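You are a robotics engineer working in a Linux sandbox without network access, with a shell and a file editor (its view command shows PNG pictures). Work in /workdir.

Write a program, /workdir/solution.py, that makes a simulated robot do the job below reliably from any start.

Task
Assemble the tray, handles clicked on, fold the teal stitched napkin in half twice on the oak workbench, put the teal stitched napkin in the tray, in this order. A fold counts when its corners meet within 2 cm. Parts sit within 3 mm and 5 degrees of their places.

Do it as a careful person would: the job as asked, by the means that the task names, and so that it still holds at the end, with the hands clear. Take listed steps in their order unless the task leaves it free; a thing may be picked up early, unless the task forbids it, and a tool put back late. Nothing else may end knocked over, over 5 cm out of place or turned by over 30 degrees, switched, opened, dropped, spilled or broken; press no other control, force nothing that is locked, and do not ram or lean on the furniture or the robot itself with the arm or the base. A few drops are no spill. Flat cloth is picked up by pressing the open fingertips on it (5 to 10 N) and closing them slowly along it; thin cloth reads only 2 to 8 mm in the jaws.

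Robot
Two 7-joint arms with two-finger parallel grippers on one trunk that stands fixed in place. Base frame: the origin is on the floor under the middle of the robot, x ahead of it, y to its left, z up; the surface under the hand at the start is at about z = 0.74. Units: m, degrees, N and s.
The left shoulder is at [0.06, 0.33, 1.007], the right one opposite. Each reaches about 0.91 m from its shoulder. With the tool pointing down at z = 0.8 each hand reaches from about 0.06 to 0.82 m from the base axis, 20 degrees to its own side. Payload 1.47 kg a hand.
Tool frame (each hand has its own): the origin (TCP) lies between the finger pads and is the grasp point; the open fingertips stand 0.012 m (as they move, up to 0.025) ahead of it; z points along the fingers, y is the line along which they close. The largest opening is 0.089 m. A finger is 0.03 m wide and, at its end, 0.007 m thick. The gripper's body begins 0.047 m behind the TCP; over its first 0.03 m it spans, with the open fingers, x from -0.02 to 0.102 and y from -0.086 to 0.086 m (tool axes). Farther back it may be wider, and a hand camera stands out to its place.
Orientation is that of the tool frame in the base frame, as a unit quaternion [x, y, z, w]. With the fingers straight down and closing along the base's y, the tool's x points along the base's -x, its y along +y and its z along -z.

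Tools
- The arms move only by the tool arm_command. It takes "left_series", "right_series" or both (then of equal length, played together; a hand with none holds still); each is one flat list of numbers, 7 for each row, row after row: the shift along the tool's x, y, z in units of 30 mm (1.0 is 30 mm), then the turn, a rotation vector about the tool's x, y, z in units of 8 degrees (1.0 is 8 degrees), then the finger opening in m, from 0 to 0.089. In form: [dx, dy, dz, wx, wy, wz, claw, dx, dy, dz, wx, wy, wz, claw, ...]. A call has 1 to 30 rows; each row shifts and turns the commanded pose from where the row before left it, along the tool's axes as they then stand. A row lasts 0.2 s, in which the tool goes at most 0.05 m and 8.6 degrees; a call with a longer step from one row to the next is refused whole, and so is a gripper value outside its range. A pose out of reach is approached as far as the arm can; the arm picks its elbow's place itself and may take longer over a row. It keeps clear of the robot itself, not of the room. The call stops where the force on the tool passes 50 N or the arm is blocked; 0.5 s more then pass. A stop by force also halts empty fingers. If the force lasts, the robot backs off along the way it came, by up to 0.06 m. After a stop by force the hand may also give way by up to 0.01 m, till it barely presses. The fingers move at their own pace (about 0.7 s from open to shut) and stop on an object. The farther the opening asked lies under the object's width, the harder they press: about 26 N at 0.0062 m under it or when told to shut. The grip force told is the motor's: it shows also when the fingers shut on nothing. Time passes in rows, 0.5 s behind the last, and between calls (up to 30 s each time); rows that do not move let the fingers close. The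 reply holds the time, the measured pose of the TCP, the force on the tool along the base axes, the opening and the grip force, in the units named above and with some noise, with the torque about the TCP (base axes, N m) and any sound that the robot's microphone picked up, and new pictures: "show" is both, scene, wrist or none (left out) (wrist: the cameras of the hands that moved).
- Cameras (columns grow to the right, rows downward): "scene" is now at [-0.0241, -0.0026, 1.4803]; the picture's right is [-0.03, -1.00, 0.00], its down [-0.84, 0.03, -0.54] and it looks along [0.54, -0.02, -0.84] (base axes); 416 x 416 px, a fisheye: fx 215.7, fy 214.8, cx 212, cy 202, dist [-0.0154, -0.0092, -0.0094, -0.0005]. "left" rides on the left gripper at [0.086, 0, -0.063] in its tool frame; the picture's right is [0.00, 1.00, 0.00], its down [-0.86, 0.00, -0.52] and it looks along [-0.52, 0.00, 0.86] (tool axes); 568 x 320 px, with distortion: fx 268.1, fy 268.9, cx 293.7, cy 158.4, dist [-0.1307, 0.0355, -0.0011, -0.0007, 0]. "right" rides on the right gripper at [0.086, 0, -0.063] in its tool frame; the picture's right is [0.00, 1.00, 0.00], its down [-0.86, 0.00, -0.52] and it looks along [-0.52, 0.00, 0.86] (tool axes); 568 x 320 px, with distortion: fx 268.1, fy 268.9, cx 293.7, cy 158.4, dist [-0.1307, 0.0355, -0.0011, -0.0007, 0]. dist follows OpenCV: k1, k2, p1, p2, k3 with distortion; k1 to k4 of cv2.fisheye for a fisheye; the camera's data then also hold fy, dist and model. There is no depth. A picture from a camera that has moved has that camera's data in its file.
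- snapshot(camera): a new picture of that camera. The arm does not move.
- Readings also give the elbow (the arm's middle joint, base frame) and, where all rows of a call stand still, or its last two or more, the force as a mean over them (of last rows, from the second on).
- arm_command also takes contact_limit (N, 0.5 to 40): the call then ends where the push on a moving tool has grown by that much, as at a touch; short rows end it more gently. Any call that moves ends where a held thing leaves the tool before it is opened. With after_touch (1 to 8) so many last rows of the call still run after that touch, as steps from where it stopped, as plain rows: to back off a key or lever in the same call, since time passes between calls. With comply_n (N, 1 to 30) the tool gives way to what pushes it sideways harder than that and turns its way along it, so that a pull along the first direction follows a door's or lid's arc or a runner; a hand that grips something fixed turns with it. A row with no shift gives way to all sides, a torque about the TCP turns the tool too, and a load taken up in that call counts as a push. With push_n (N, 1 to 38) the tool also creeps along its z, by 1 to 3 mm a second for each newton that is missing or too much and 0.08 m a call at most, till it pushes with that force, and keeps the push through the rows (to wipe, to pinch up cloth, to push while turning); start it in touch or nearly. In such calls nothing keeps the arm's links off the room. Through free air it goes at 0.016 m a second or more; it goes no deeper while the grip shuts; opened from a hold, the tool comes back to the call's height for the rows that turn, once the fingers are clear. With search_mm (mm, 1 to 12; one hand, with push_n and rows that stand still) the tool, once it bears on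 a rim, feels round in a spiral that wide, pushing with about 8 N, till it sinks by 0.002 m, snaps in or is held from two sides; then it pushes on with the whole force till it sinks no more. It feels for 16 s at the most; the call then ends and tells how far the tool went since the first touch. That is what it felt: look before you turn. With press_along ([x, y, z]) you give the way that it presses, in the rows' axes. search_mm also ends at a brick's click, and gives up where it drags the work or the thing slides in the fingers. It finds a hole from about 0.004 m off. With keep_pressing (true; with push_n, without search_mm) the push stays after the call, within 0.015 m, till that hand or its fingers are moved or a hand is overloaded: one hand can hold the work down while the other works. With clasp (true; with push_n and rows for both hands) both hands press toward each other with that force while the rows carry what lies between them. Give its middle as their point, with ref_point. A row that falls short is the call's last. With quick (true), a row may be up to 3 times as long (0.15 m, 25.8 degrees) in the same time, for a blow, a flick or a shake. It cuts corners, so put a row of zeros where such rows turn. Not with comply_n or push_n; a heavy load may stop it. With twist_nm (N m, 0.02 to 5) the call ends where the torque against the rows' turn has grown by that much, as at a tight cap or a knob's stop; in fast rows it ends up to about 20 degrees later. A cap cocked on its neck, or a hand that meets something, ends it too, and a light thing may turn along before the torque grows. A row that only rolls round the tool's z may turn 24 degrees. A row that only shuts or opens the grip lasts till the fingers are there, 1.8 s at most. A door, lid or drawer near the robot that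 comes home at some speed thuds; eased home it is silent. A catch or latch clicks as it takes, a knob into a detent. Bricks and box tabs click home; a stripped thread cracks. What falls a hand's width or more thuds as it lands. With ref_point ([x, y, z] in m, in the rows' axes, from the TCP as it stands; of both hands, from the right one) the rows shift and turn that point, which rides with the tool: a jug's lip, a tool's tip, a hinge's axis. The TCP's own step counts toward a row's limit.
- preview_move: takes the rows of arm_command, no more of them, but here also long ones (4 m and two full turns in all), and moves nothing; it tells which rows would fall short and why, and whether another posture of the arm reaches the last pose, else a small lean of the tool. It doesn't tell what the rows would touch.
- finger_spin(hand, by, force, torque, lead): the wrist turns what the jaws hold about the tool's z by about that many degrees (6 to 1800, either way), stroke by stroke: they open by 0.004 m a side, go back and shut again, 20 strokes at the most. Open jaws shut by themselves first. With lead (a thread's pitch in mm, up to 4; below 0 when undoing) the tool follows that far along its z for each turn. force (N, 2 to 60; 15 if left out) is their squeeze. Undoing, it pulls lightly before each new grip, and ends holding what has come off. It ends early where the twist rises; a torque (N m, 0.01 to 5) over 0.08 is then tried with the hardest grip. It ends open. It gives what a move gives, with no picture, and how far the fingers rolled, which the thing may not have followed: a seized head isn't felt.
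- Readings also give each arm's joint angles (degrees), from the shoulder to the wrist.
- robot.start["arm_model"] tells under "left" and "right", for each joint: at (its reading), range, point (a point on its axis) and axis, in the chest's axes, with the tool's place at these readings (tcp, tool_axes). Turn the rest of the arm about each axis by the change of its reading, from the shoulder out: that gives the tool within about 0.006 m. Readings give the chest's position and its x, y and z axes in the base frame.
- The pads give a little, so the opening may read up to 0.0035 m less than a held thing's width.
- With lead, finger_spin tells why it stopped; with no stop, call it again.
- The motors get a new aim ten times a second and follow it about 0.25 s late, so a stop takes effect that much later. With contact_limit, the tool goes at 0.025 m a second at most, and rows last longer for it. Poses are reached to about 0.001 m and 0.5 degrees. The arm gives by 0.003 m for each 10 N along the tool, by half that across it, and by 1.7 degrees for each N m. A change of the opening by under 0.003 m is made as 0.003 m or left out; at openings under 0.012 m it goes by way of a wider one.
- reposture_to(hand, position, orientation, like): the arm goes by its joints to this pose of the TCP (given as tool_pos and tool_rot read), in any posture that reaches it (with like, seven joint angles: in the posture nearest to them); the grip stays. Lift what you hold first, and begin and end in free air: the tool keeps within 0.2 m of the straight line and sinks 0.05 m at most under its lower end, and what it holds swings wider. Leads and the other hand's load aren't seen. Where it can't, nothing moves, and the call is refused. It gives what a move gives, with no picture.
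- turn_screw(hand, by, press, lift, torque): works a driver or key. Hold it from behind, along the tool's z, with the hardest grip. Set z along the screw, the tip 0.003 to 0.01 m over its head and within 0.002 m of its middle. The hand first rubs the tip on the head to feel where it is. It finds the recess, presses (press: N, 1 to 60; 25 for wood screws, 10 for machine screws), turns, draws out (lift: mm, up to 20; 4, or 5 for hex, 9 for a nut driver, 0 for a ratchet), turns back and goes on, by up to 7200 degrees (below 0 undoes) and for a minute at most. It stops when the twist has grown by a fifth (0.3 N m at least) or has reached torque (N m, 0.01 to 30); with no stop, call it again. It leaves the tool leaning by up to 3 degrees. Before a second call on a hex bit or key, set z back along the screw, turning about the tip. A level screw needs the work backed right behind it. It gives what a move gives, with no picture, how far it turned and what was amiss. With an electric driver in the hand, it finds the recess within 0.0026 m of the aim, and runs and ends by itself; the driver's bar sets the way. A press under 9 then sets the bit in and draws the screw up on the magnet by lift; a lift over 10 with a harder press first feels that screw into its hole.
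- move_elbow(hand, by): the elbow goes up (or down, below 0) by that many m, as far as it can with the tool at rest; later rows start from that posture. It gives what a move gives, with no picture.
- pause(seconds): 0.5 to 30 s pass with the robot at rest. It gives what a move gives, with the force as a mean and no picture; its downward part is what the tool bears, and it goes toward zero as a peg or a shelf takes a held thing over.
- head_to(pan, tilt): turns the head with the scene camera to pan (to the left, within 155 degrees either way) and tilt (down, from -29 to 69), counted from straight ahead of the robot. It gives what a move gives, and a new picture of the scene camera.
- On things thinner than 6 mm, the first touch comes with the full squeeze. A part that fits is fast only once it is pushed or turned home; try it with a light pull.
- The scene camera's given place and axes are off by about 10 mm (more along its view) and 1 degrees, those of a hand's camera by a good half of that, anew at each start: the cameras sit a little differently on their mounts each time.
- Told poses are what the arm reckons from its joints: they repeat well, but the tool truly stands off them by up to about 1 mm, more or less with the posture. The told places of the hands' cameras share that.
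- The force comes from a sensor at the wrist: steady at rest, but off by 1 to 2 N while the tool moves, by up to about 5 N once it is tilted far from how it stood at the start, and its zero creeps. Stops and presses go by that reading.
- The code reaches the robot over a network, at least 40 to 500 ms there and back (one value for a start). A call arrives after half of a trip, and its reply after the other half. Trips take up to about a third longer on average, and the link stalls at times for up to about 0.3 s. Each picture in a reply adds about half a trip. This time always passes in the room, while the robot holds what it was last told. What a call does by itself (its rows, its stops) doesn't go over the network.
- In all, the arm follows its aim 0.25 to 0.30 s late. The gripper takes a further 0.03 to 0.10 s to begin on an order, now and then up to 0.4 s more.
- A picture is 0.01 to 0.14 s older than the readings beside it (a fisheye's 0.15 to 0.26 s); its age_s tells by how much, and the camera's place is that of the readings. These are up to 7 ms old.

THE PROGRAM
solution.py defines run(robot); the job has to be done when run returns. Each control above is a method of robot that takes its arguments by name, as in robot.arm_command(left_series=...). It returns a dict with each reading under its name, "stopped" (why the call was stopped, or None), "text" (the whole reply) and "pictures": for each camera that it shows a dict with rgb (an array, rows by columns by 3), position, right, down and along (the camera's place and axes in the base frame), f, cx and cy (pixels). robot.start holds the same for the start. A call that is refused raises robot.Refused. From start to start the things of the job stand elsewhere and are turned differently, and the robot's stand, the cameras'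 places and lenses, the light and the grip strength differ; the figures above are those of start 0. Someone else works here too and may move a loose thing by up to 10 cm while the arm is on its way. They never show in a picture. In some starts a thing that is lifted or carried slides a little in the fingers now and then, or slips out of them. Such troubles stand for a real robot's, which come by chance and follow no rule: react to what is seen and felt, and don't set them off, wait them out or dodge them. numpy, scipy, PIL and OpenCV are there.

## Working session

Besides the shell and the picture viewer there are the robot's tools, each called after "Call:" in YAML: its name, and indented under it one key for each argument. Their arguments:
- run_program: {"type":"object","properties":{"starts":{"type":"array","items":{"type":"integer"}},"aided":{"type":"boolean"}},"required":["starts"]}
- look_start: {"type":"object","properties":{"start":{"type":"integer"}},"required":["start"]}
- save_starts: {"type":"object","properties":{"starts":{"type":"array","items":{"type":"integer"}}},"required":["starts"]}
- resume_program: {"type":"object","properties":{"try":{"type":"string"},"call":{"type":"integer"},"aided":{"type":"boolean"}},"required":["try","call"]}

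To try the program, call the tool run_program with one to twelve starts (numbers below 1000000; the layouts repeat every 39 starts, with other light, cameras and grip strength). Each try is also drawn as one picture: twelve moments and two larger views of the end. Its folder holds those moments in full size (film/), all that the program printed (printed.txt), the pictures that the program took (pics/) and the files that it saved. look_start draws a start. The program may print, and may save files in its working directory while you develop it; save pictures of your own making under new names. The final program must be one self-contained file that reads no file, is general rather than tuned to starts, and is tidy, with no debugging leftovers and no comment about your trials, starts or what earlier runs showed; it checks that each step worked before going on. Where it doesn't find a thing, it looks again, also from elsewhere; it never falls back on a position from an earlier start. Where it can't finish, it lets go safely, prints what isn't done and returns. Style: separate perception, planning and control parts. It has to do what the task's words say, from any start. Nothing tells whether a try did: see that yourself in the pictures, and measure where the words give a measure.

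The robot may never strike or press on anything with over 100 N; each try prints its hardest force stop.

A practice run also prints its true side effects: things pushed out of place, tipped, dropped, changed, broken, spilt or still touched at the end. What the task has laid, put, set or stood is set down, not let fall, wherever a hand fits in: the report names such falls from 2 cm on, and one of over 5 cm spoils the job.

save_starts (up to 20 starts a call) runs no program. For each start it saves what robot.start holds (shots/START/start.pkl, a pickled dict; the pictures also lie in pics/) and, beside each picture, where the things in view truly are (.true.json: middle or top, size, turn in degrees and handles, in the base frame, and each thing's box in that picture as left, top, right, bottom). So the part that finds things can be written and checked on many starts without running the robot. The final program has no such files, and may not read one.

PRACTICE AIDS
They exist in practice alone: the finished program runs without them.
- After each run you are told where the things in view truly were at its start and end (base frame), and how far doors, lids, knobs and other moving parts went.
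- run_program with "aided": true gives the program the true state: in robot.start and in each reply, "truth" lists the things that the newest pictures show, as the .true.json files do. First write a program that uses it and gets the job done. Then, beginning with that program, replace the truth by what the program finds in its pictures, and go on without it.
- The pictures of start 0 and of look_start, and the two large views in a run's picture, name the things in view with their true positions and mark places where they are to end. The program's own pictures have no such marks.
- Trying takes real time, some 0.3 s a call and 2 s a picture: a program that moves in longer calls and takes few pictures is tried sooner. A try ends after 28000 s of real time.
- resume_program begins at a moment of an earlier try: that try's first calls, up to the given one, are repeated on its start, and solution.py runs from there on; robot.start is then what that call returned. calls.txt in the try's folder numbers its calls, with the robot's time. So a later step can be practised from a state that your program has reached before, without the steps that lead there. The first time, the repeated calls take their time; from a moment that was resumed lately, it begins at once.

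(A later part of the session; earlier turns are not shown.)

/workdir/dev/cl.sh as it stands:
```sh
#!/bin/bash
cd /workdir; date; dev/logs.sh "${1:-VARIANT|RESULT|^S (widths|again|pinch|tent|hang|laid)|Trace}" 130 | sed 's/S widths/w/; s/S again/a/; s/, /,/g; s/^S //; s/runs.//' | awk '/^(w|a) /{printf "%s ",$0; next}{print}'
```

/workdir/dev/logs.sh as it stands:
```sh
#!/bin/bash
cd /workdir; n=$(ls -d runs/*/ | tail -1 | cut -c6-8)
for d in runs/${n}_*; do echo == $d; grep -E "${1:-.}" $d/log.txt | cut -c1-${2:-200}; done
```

```bash
cd /workdir && dev/cl.sh
```

```text
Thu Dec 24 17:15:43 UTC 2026
== 032_start0
VARIANT op2=0.04,off=0.03,sh=-0.0015,op3=0.034,in3=0.016,lean=10,ze=0.006
w [0.0029,0.0064] pinch [-16,22,-15,20]
hang [[13,125,-108],[12,117,-109],[8,-118,-115],[-4,-107,-124]]
laid [[-87,129,-1],[-101,130,-1],[-97,-115,-1],[-108,-114,2]]
RESULT1 [[14.0,0.0],[12.0,-1.0]] 0.763
w [0.0029] pinch [[-24,10,0],[-27,12,0],[23,11,0],[32,10,0]]
hang [[1,55,-108],[5,69,-104],[1,48,-112],[-14,57,-106]]
laid [[-98,49,-2],[-90,71,-3],[-102,56,-2],[-93,71,0]]
RESULT2 23.4 [[-98,49,-2],[-90,71,-3],[-103,56,-2],[-95,71,0]] 0.794
w [0.0055] a [0.0029] pinch [[9,0,0],[9,0,0],[10,0,0],[19,3,0]]
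hang [[0,40,-106],[5,52,-104],[-2,38,-108],[-14,44,-97]]
laid [[-99,30,-2],[-95,50,-3],[-99,42,-3],[-89,49,-1]]
RESULT3 23.8 [[-100,31,-2],[-95,50,-3],[-100,42,-3],[-91,53,-1]] 0.793
== 032_start1
VARIANT op2=0.036,off=0.032,lean=10,ze=0.006
w [0.002,0.0023] pinch [-16,22,-20,18]
hang [[11,124,-109],[-7,125,-110],[6,-119,-111],[-26,-113,-113]]
laid [[-97,125,-1],[-102,127,-1],[-96,-119,-1],[-106,-117,2]]
RESULT1 [[5.0,-2.0],[10.0,-2.0]] 0.758
w [0.0072] a [0.0072] w [0.0064] a [0.0067] w [0.0061] a [0.0023] pinch [[-22,11,0],[-28,14,0],[10,12,0],[21,14,-1]]
hang [[-5,66,-105],[0,73,-101],[-16,67,-123],[-32,57,-102]]
laid [[-99,59,-3],[-91,62,-3],[-118,65,-3],[-100,66,1]]
RESULT2 27.7 [[-99,58,-3],[-92,62,-3],[-118,64,-3],[-93,76,-2]] 0.792
w [0.0035] pinch [[7,-1,0],[7,-1,0],[23,11,0],[35,19,1]]
hang [[-7,57,-102],[3,51,-108],[-2,82,-93],[-22,93,-53]]
laid [[-95,50,-2],[-96,48,-3],[-89,79,-3],[-60,85,-2]]
RESULT3 52.5 [[-99,50,-2],[-99,48,-3],[-95,79,-3],[-65,88,-2]] 0.769
== 032_start11
VARIANT op2=0.06,off=0.025
w [0.0032,0.0029] pinch [-16,21,-18,22]
hang [[-11,120,-111],[-14,121,-106],[2,-122,-113],[-1,-116,-111]]
laid [[-99,123,-1],[-102,123,0],[-99,-121,-1],[-99,-121,2]]
RESULT1 [[1.0,-2.0],[0.0,-3.0]] 0.761
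w [0.0065] a [0.0059] w [0.0049] pinch [[-30,4,0],[-34,7,0],[32,10,0],[33,8,0]]
hang [[4,63,-100],[6,59,-97],[2,57,-103],[-2,52,-97]]
laid [[-87,70,-1],[-84,66,-3],[-94,62,-2],[-90,57,0]]
RESULT2 12.2 [[-88,71,-1],[-86,66,-3],[-94,63,-3],[-90,59,0]] 0.78
w [0.0029] pinch [[12,4,0],[12,5,0],[11,4,1],[11,5,0]]
hang [[0,-8,-119],[-1,-15,-116],[-8,-15,-113],[3,47,-91]]
laid [[-106,-10,0],[-103,-16,-3],[-102,-23,-2],[-82,45,-2]]
RESULT3 69.9 [[-103,-7,0],[-100,-14,-3],[-100,-20,-2],[-77,46,-2]] 0.782
== 032_start12
VARIANT op2=0.032,off=0.03,sh=-0.0015,op3=0.034,in3=0.016
w [0.0019,0.0045] pinch [-16,21,-17,22]
hang [[-7,121,-112],[-9,120,-108],[2,-117,-112],[-2,-119,-112]]
laid [[-105,121,-1],[-102,122,0],[-95,-123,-1],[-100,-122,2]]
RESULT1 [[-2.0,-2.0],[5.0,-2.0]] 0.755
w [0.007] a [0.0077] w [0.0061] a [0.0067] w [0.0061] a [0.0067] w [0.0038] pinch [[-31,10,0],[-35,13,0],[26,17,0],[32,17,0]]
hang [[3,66,-99],[1,60,-99],[-6,62,-109],[-5,69,-99]]
laid [[-91,66,-3],[-85,61,-4],[-98,74,-3],[-88,79,-2]]
RESULT2 19.9 [[-92,67,-3],[-85,61,-4],[-99,75,-3],[-91,80,-1]] 0.77
w [0.0061] a [0.0038] pinch [[10,2,-1],[10,0,0],[10,1,0],[11,2,-1]]
hang [[-6,56,-89],[14,60,-80],[-7,60,-97],[-9,68,-86]]
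laid [[-88,54,-3],[-74,60,-3],[-97,59,-3],[-89,65,-2]]
RESULT3 24.2 [[-92,53,-3],[-77,60,-3],[-101,57,-3],[-93,64,-3]] 0.765
== 032_start13
VARIANT op2=0.04,off=0.025,sh=-0.0015,op3=0.034,in3=0.016
w [0.0027,0.0033] pinch [-17,22,-17,22]
hang [[-10,122,-108],[-11,118,-110],[0,-122,-113],[-5,-118,-110]]
laid [[-98,125,-1],[-103,123,-1],[-102,-120,-1],[-100,-121,2]]
RESULT1 [[4.0,1.0],[-2.0,1.0]] 0.755
w [0.0063] a [0.0063] w [0.0063] a [0.006] w [0.0069] a [0.0063] w [0.0069] a [0.006] pinch [[-23,8,0],[-32,14,0],[33,7,0],[31,6,0]]
hang [[24,71,-137],[15,85,-87],[37,29,-137],[-21,63,-91]]
laid [[-119,73,-3],[-83,75,3],[-114,20,-3],[-93,45,19]]
RESULT2 62.2 [[-88,77,-3],[-56,69,2],[-93,19,-3],[-67,32,15]] 0.766
w [0.0015] pinch [[15,2,0],[21,2,-1],[13,1,0],[18,1,5]]
hang [[71,83,-128],[105,76,-123],[64,24,-128],[93,33,-107]]
laid [[-72,82,-3],[-36,75,7],[-79,23,-3],[-39,32,21]]
RESULT3 70.2 [[-70,83,-3],[-32,73,11],[-78,20,-3],[-29,33,19]] 0.768
== 032_start2
VARIANT op2=0.04,off=0.03
w [0.0027,0.0027] pinch [-17,21,-17,22]
hang [[-7,122,-110],[-8,118,-112],[-1,-121,-112],[-6,-118,-109]]
laid [[-101,123,-1],[-103,124,0],[-104,-121,-1],[-102,-120,2]]
RESULT1 [[2.0,-1.0],[-2.0,-1.0]] 0.751
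w [0.0027] pinch [[-26,7,0],[-27,8,0],[23,12,0],[31,16,1]]
hang [[7,61,-108],[10,64,-105],[3,60,-111],[-7,50,-106]]
laid [[-102,53,-2],[-96,58,-3],[-105,58,-1],[-98,58,3]]
RESULT2 10.0 [[-102,53,-2],[-96,58,-3],[-106,58,-1],[-99,58,3]] 0.761
w [0.0063] a [0.0067] w [0.0063] a [0.0061] w [0.0063] a [0.0063] pinch [[14,4,0],[11,2,0],[17,4,0],[20,6,-1]]
hang [[63,57,-128],[-5,86,-98],[56,42,-128],[-17,53,-86]]
laid [[-70,58,-4],[-96,81,-3],[-76,41,-4],[-83,55,3]]
RESULT3 46.1 [[-70,58,-4],[-97,82,-3],[-76,41,-4],[-87,57,4]] 0.79
== 032_start22
VARIANT op2=0.04,off=0.025,lean=10,ze=0.006
w [0.0027,0.0027] pinch [-17,21,-18,25]
hang [[-4,123,-111],[-5,117,-113],[0,-121,-113],[-5,-120,-109]]
laid [[-101,122,-1],[-105,120,-1],[-101,-122,-1],[-97,-124,2]]
RESULT1 [[4.0,2.0],[-4.0,2.0]] 0.75
w [0.0036] pinch [[-22,4,0],[-26,6,1],[18,2,0],[23,3,0]]
hang [[-4,59,-110],[13,61,-104],[-9,61,-112],[-20,48,-105]]
laid [[-102,53,-3],[-93,61,-3],[-105,60,-3],[-105,49,2]]
RESULT2 17.2 [[-102,53,-3],[-93,61,-3],[-105,60,-3],[-107,51,2]] 0.764
w [0.0027] pinch [[20,1,0],[20,1,0],[22,1,0],[24,4,0]]
hang [[7,58,-85],[13,62,-79],[-4,64,-86],[-15,51,-87]]
laid [[-72,61,-3],[-62,68,-3],[-73,66,-3],[-76,57,3]]
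RESULT3 16.4 [[-75,60,-3],[-66,67,-3],[-77,66,-3],[-79,57,3]] 0.772
== 032_start24
VARIANT op2=0.04,off=0.02
w [0.0076,0.0029] pinch [-16,24,-19,21]
hang [[5,117,-117],[-5,130,-96],[11,-127,-113],[1,-113,-112]]
laid [[-112,116,-1],[-94,127,-1],[-101,-128,-1],[-100,-117,2]]
RESULT1 [[-18.0,-11.0],[-1.0,-11.0]] 0.758
w [0.0029] pinch [[-22,6,0],[-23,8,0],[16,4,0],[24,7,-1]]
hang [[8,66,-105],[13,46,-115],[1,67,-120],[-3,64,-98]]
laid [[-98,64,-3],[-104,48,-3],[-111,69,-3],[-91,68,0]]
RESULT2 25.6 [[-98,64,-3],[-105,48,-3],[-112,68,-3],[-92,70,0]] 0.772
w [0.004] pinch [[15,1,0],[14,0,0],[17,0,0],[18,-1,0]]
hang [[-1,68,-84],[3,50,-94],[-5,68,-95],[-10,68,-73]]
laid [[-77,69,-3],[-85,51,-3],[-89,69,-3],[-70,71,0]]
RESULT3 25.8 [[-77,69,-3],[-85,51,-3],[-90,69,-3],[-70,72,0]] 0.767
== 032_start4
VARIANT op2=0.06,off=0.02,lean=10,ze=0.006
w [0.0029,0.0032] pinch [-16,21,-17,24]
hang [[-4,124,-110],[-5,117,-112],[1,-121,-113],[-3,-119,-110]]
laid [[-102,124,-1],[-106,122,0],[-102,-121,-1],[-98,-122,2]]
RESULT1 [[4.0,3.0],[-3.0,2.0]] 0.75
w [0.0047] pinch [[-28,-1,0],[-29,-2,0],[29,2,0],[29,1,0]]
hang [[6,57,-101],[7,61,-93],[-3,58,-103],[-8,52,-100]]
laid [[-91,53,-3],[-84,57,-3],[-94,59,-2],[-94,52,2]]
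RESULT2 11.7 [[-91,53,-3],[-84,57,-3],[-95,59,-3],[-95,53,2]] 0.766
w [0.0036] pinch [[19,7,0],[17,6,0],[24,10,1],[26,7,0]]
hang [[-20,63,-74],[-19,64,-70],[-29,70,-68],[-33,58,-68]]
laid [[-67,61,-3],[-62,63,-3],[-65,69,-2],[-67,59,3]]
RESULT3 10.0 [[-72,60,-3],[-67,62,-3],[-71,69,-2],[-72,59,3]] 0.768
== 032_start9
VARIANT op2=0.036,off=0.025
w [0.0027,0.0027] pinch [-17,22,-17,23]
hang [[-1,122,-111],[-5,116,-113],[-2,-122,-112],[-6,-118,-112]]
laid [[-100,123,-1],[-102,123,-1],[-102,-121,-1],[-100,-121,2]]
RESULT1 [[2.0,0.0],[-1.0,-1.0]] 0.75
w [0.0064] a [0.0068] w [0.0064] a [0.0064] w [0.0027] pinch [[-21,5,0],[-25,9,1],[15,7,0],[21,9,0]]
hang [[6,64,-108],[12,60,-106],[4,59,-119],[-3,66,-109]]
laid [[-97,62,-2],[-91,64,-3],[-111,63,-3],[-102,67,2]]
RESULT2 20.0 [[-97,62,-2],[-91,64,-3],[-111,63,-3],[-102,67,2]] 0.761
w [0.0044] pinch [[16,-3,0],[15,-3,0],[17,-3,0],[20,-2,0]]
hang [[-16,56,-82],[-7,50,-83],[-34,56,-87],[-38,49,-77]]
laid [[-77,54,-2],[-76,51,-3],[-89,54,-2],[-82,51,2]]
RESULT3 13.3 [[-79,54,-2],[-77,51,-3],[-90,54,-3],[-83,53,2]] 0.766
```

```bash
cd /workdir; ls; ls src dev; wc -l src/*.py dev/xl.py dev/x_n12.py dev/x_side1.py dev/x_h2.py; cat src/00_head.py src/10_kit.py
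```

```text
__pycache__
dev
pics
runs
shots
solution.py
src
start0
dev:
build.sh
c0.npy
cl.sh
devtools.py
dv.py
kin0.py
last.sh
lastpic.sh
lib0.py
logs.sh
m0.png
m1.png
meas.py
mont.py
multi.sh
pk.py
queue.txt
sol.py
summ.py
summ.txt
summ2.py
t0.png
t1.png
t2.png
t3.png
t_calib.py
v.png
v2.png
x_calib.py
x_h1.py
x_h2.py
x_n1.py
x_n10.py
x_n11.py
x_n12.py
x_n2.py
x_n3.py
x_n4.py
x_n5.py
x_n6.py
x_n7.py
x_n8.py
x_n9.py
x_p.py
x_side1.py
xl.py

src:
00_head.py
10_kit.py
20_camera.py
50_control.py
   77 src/00_head.py
   19 src/10_kit.py
  133 src/20_camera.py
  135 src/50_control.py
  166 dev/xl.py
   22 dev/x_n12.py
   53 dev/x_side1.py
   33 dev/x_h2.py
  638 total
"""Assemble the napkin tray, click its handles on, fold the napkin twice and lay it in the tray."""
import cv2
import numpy as np
from scipy.ndimage import map_coordinates
from scipy.optimize import least_squares
from scipy.spatial.transform import Rotation

MM = 0.001
X, Y, Z = np.eye(3)


class Failed(Exception):
    """A step did not work out."""


# ======================================================================================
# Geometry
# ======================================================================================
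def unit(v):
    return np.asarray(v, float) / np.linalg.norm(v)


def turn(axis, degrees):
    return Rotation.from_rotvec(unit(axis) * np.radians(degrees)).as_matrix()


def rotation(vector):
    return cv2.Rodrigues(np.asarray(vector, float))[0]


def rotation_vector(matrix):
    return Rotation.from_matrix(matrix).as_rotvec()


def wrap(degrees):
    return (degrees + 180.0) % 360.0 - 180.0


def heading(v):
    return np.degrees(np.arctan2(v[1], v[0]))


def direction(degrees):
    return np.array([np.cos(np.radians(degrees)), np.sin(np.radians(degrees)), 0.0])


class Pose:
    """A rigid frame: position p and axes R (columns)."""

    def __init__(self, p=(0, 0, 0), R=np.eye(3)):
        self.p, self.R = np.array(p, float), np.array(R, float)

    def __matmul__(self, other):
        return Pose(self.p + self.R @ other.p, self.R @ other.R)

    def __call__(self, points):
        return np.asarray(points, float) @ self.R.T + self.p

    def inv(self):
        return Pose(-self.R.T @ self.p, self.R.T)

    def shifted(self, shift):
        return Pose(self.p + shift, self.R)

    def turned(self, axis, degrees, about=None):
        about = self.p if about is None else about
        R = turn(axis, degrees)
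        return Pose(about + R @ (self.p - about), R @ self.R)

    def nudged(self, six):
        """This pose after a small shift and turn given in its own axes."""
        return self @ Pose(six[:3], rotation(six[3:6]))


def tool_axes(facing, pitch=0.0):
    """Fingers down, the camera's side towards `facing`; pitch swings the fingertips that way."""
    return turn(Z, facing) @ np.diag([1.0, -1.0, -1.0]) @ turn(Y, pitch)


# ======================================================================================
# The kit and the gripper, as measured (mm in the edge lists, m elsewhere)
# ======================================================================================
# Kit frame: origin under the tray's middle at bench level, z up, the rack towards -y.
BOARD_TOP, GROOVE_FLOOR, BASE_TOP = 6 * MM, 10 * MM, 14 * MM
BASE_HALF, WALL_AT = 98 * MM, 83 * MM
BOARD_X, BOARD_Y = (-110 * MM, 110 * MM), (-385 * MM, 115 * MM)
RACK = [("notched", -145 * MM), ("plain", -191 * MM), ("notched", -237 * MM), ("plain", -283 * MM)]
# Side frame: origin in the middle of the lower edge, x along the side, z up.
SIDE_THICKNESS, SIDE_HEIGHT, HUMP_HEIGHT = 6 * MM, 34 * MM, 42 * MM
# The hand camera in the tool frame.
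CAMERA_SEAT = Pose([0.086, 0.0, -0.063], np.array([[0, 1, 0], [-0.8549, 0, -0.5188], [-0.5188, 0, 0.8549]]).T)


def fingertip_depth(opening):
    """How far the fingertips stand ahead of the TCP: they swing forward as they close."""
    return np.sqrt(0.055 ** 2 - (opening / 2 - 0.009) ** 2) - 0.030
```

```bash
cd /workdir; cat src/20_camera.py src/50_control.py; cat dev/build.sh dev/devtools.py
```

```text
# ======================================================================================
# Perception: cameras and edge fitting
# ======================================================================================
class Lens:
    """What is learnt about one camera: its true seat on the mount and its true optics."""

    PRIOR = np.array([6 * MM] * 3 + [0.012] * 3 + [0.01, 2.0, 2.0, 0.01])

    def __init__(self):
        self.error = np.zeros(10)      # shift, turn, focal scale, centre, radial term


class View:
    """One picture, with the mapping between its pixels and the base frame."""

    def __init__(self, picture, lens):
        self.lens, self.data = lens, picture
        u, _, vt = np.linalg.svd(np.array([picture["right"], picture["down"], picture["along"]]).T)
        self.told = Pose(picture["position"], u @ vt)
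        self.fisheye = picture.get("model") == "fisheye"
        self.rgb = picture["rgb"].astype(np.float32)
        self.height, self.width = self.rgb.shape[:2]
        self.wood = cv2.GaussianBlur(self.rgb @ np.float32([0.5, 0.5, 0.0]), (0, 0), 0.6)

    def pose(self, error=None):
        return self.told.nudged(self.lens.error if error is None else error)

    def _to_pixels(self, q, error):
        d = self.data
        k = np.asarray(d["dist"], float)
        x, y = np.moveaxis(q[..., :2] / np.maximum(q[..., 2:], 1e-3), -1, 0)
        r2 = x * x + y * y
        if self.fisheye:
            r = np.sqrt(r2) + 1e-12
            t = np.arctan(r)
            scale = t * (1 + k[0] * t ** 2 + k[1] * t ** 4 + k[2] * t ** 6 + k[3] * t ** 8) / r
            u, v = x * scale, y * scale
        else:
            scale = 1 + (k[0] + error[9]) * r2 + k[1] * r2 ** 2 + k[4] * r2 ** 3
            u = x * scale + 2 * k[2] * x * y + k[3] * (r2 + 2 * x * x)
            v = y * scale + k[2] * (r2 + 2 * y * y) + 2 * k[3] * x * y
        zoom = 1 + error[6]
        return np.stack([u * d["f"] * zoom + d["cx"] + error[7], v * d["fy"] * zoom + d["cy"] + error[8]], -1)

    def project(self, points, error=None):
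        error = self.lens.error if error is None else error
        return self._to_pixels(self.pose(error).inv()(points), error)

    def rays(self, pixels):
        """Directions (base frame) in which a hand camera sees these pixels."""
        pixels = np.asarray(pixels, float)
        q = np.ones(pixels.shape[:-1] + (3,))
        q[..., :2] = 0.0
        for _ in range(12):
            q[..., :2] += (pixels - self._to_pixels(q, self.lens.error)) / self.data["f"]
        return q @ self.pose().R.T

    def on_level(self, pixels, z):
        origin, rays = self.pose().p, self.rays(pixels)
        return origin + rays * ((z - origin[2]) / np.minimum(rays[..., 2:], -1e-3))

    def inside(self, pixels, border=2):
        return ((pixels[..., 0] > border) & (pixels[..., 0] < self.width - 1 - border)
                & (pixels[..., 1] > border) & (pixels[..., 1] < self.height - 1 - border))

    def sample(self, image, pixels):
        return map_coordinates(image, [pixels[..., 1], pixels[..., 0]], order=1, mode="nearest")


class Edges:
    """Points on a part's edges, with each edge's direction and the way off the bright face."""

    def __init__(self, segments, spacing=4 * MM):
        points, along, outward = [], [], []
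        for a, b, out in segments:
            a, b = np.array(a) * MM, np.array(b) * MM
            count = max(2, int(round(np.linalg.norm(b - a) / spacing)) + 1)
            points += list(np.linspace(a, b, count))
            along += [unit(b - a)] * count
            outward += [out] * count
        self.points, self.along, self.outward = (np.array(v, float) for v in (points, along, outward))

    def match(self, view, pose, span, usable=None, least=3.0):
        """Look across each edge for the step down in brightness.

        Gives the matched model points, the picture's normals there and the pixels found.
        """
        world = pose(self.points)
        pixels = view.project(world)
        tangent = view.project(world + 1e-4 * self.along @ pose.R.T) - pixels
        normal = np.c_[-tangent[:, 1], tangent[:, 0]]
        normal /= np.linalg.norm(normal, axis=1, keepdims=True) + 1e-12
        away = view.project(world + 1e-4 * self.outward @ pose.R.T) - pixels
        normal *= np.sign((away * normal).sum(1))[:, None]
        keep = view.inside(pixels, 4) & (True if usable is None else usable(view, world, pixels))
        pixels, normal = pixels[keep], normal[keep]
        offsets = np.arange(-span - 1.0, span + 1.01, 0.25)
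        line = pixels[:, None] + offsets[None, :, None] * normal[:, None]
        side = np.c_[normal[:, 1], -normal[:, 0]][:, None]
        profile = sum(view.sample(view.wood, line + k * side) for k in (-1, 0, 1)) / 3
        drop, offsets = profile[:, :-6] - profile[:, 6:], offsets[3:-3]
        best = np.clip(np.argmax(drop * np.exp(-0.35 * (offsets / span) ** 2), axis=1), 1, len(offsets) - 2)
        rows = np.arange(len(best))
        a, b, c = drop[rows, best - 1], drop[rows, best], drop[rows, best + 1]
        found = offsets[best] + 0.25 * np.clip(0.5 * (a - c) / np.minimum(a - 2 * b + c, -1e-6), -1, 1)
        good = (b > least) & (np.abs(found) < span)
        return self.points[keep][good], normal[good], (pixels + found[:, None] * normal)[good]


def edge_misfit(view, pose, match, error=None):
    points, normal, pixels = match
    return ((view.project(pose(points), error) - pixels) * normal).sum(1)


def softened(residuals, scale):
    """Residuals whose squares grow slowly beyond `scale`, so that false matches count little."""
    return np.sign(residuals) * scale * np.sqrt(np.log1p((residuals / scale) ** 2))


def hidden_by(boxes, eye, points):
    """Which points cannot be seen from the eye; boxes are (pose, half size) pairs."""
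    hidden = np.zeros(len(points), bool)
    for pose, half in boxes:
        to_box = pose.inv()
        start = to_box(eye)
        step = to_box(points) - start
        step[np.abs(step) < 1e-9] = 1e-9
        t1, t2 = (-half - start) / step, (half - start) / step
        enter, leave = np.minimum(t1, t2).max(1), np.maximum(t1, t2).min(1)
        hidden |= (enter < leave) & (enter > 0) & (enter < 0.985)
    return hidden


# ======================================================================================
# Control
# ======================================================================================
class Arm:
    """One arm: its readings, its reach, and straight or piecewise moves of the tool."""

    OPEN = 0.089
    WRIST_BACK, WRIST_OFFSET, STRETCH = 0.247, 0.076, 0.6485

    def __init__(self, robot, hand, readings):
        self.robot, self.hand, self.readings = robot, hand, readings
        self.opening = min(self.OPEN, self.read("grip_width"))
        model = readings["arm_model"][hand]
        chest = Pose(readings["chest position"], np.array(readings["chest axes"]).T)
        self.shoulder = chest(model["point"][0])
        self.zero_angles = np.radians(model["at"])
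        self.joint_points = chest(model["point"])
        self.joint_axes = np.array([unit(chest.R @ a) for a in model["axis"]])
        self.zero_tool = chest @ Pose(model["tcp"], np.array(model["tool_axes"]).T)
        self.limits = np.radians(model["range"])
        self.heard = ""

    def read(self, name):
        return self.readings[f"{self.hand}_{name}"]

    @property
    def pose(self):
        return Pose(self.read("tool_pos"), Rotation.from_quat(self.read("tool_rot")).as_matrix())

    @property
    def force(self):
        return np.array(self.read("force"))

    @property
    def width(self):
        return self.read("grip_width")

    def spare_reach(self, pose):
        """How much farther the arm could stretch at this pose of the tool (m)."""
        v = pose.p - self.WRIST_BACK * pose.R[:, 2] - self.shoulder
        along = v @ pose.R[:, 2]
        across = np.sqrt(max(v @ v - along ** 2, 0.0)) - self.WRIST_OFFSET
        return self.STRETCH - np.hypot(along, across)

    def wrist_roll(self, pose):
        """The tool's turn away from facing straight out from the shoulder (degrees)."""
        wrist = pose.p - self.WRIST_BACK * pose.R[:, 2]
        return wrap(self._split(pose.R)[0] - heading(wrist - self.shoulder))

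    @staticmethod
    def _split(R):
        """Axes as (facing, lean): the upright tool's heading and the turn that leans it."""
        axis = np.cross(-Z, R[:, 2])
        lean = axis * np.arctan2(np.linalg.norm(axis), -R[2, 2]) / max(np.linalg.norm(axis), 1e-9)
        return heading(rotation(lean).T @ R[:, 0]), lean

    def _forward(self, angles):
        frame, points, axes = Pose(), [], []
        for point, axis, angle in zip(self.joint_points, self.joint_axes, angles - self.zero_angles):
            points.append(frame(point))
            axes.append(frame.R @ axis)
            R = rotation(axis * angle)
            frame = frame @ Pose(point - R @ point, R)
        return frame @ self.zero_tool, np.array(points), np.array(axes)

    def _elbow_up_angles(self, goal):
        angles = np.radians([0.0, 0.0, 0.0, 100.0, 0.0, 80.0, 0.0])
        for _ in range(80):
            tool, points, axes = self._forward(angles)
            error = np.r_[goal.p - tool.p, 0.3 * rotation_vector(goal.R @ tool.R.T)]
            J = np.r_[np.cross(axes, tool.p - points).T, 0.3 * axes.T]
            J[:, 2] = 0.0
            step = J.T @ np.linalg.solve(J @ J.T + 1e-4 * np.eye(6), error)
            angles = np.clip(angles + step * min(1.0, 0.3 / max(np.abs(step).max(), 1e-9)), *self.limits.T)
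        return np.degrees(angles)

    def call(self, control, **arguments):
        reply = getattr(self.robot, control)(**arguments)
        self.readings.update(reply)
        self.heard = reply["text"]
        return reply

    def reposture(self, goal):
        """Go to the pose with the elbow up and the wrist in the middle of its range."""
        self.call("reposture_to", hand=self.hand, position=goal.p.tolist(),
                  orientation=Rotation.from_matrix(goal.R).as_quat().tolist(),
                  like=self._elbow_up_angles(goal).tolist())

    def between(self, a, b, step, turn_step=7.5, count=1):
        """Poses from a (left out) to b; the wrist goes the way round that keeps it in range."""
        (facing, lean_a), (facing_b, lean_b) = self._split(a.R), self._split(b.R)
        swing = self.wrist_roll(b) - self.wrist_roll(a)
        swing += wrap(facing_b - facing - swing)
        angle = np.hypot(swing, np.degrees(np.linalg.norm(lean_b - lean_a))) * 1.1
        count = int(max(count, np.ceil(np.linalg.norm(b.p - a.p) / step), np.ceil(angle / turn_step)))
        return [Pose(a.p + t * (b.p - a.p), rotation(lean_a + t * (lean_b - lean_a)) @ tool_axes(facing + t * swing))
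                for t in np.arange(1, count + 1) / count]

    def rows(self, poses, start=None):
        last, rows = start or self.pose, []
        for pose in poses:
            change = last.inv() @ pose
            rows.append([*(change.p / 0.03), *(np.degrees(rotation_vector(change.R)) / 8.0), self.opening])
            last = pose
        return rows

    def still(self, count):
        return [[0.0] * 6 + [self.opening] for _ in range(count)]

    def play(self, rows, **options):
        """Run the rows; gives why they were stopped, or None."""
        for first in range(0, len(rows), 30):
            series = [float(value) for row in rows[first:first + 30] for value in row]
            stopped = self.call("arm_command", **{f"{self.hand}_series": series}, **options)["stopped"]
            if stopped:
                return stopped
        return None

    def move(self, *goals, step=0.04, rest=0, **options):
        poses = [self.pose]
        for goal in goals:
            poses += self.between(poses[-1], goal, step)
        return self.play(self.rows(poses[1:]) + self.still(rest), **options)

    def jog(self, shift, **options):
        return self.move(self.pose.shifted(shift), **options)

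    def grip(self, opening, rest=1):
        self.opening = float(np.clip(opening, 0.0, self.OPEN))
        return self.play(self.still(rest))

    def look(self):
        return self.call("snapshot", camera=self.hand)["pictures"][self.hand]
#!/bin/bash
# usage: build.sh [experiment.py]
cd /workdir
if [ -z "$1" ]; then cat src/*.py > solution.py; else cat src/*.py dev/devtools.py dev/xl.py "$@" > solution.py; fi
cat src/*.py > dev/sol.py
python3 -m py_compile solution.py

# ---- development only ----
import builtins, pickle, time, os
_log=open('log.txt','w')
def print(*a,**k):
    builtins.print(*a,file=_log,flush=True,**k)
def truth(rd,name):
    return [t for t in rd['truth'] if t['name']==name]
def save(name,obj):
    pickle.dump(obj,open(name+'.pkl','wb'))
def mm(v): return np.round(np.asarray(v)*1000,2)
def dg(v): return np.round(np.degrees(v),2)
```

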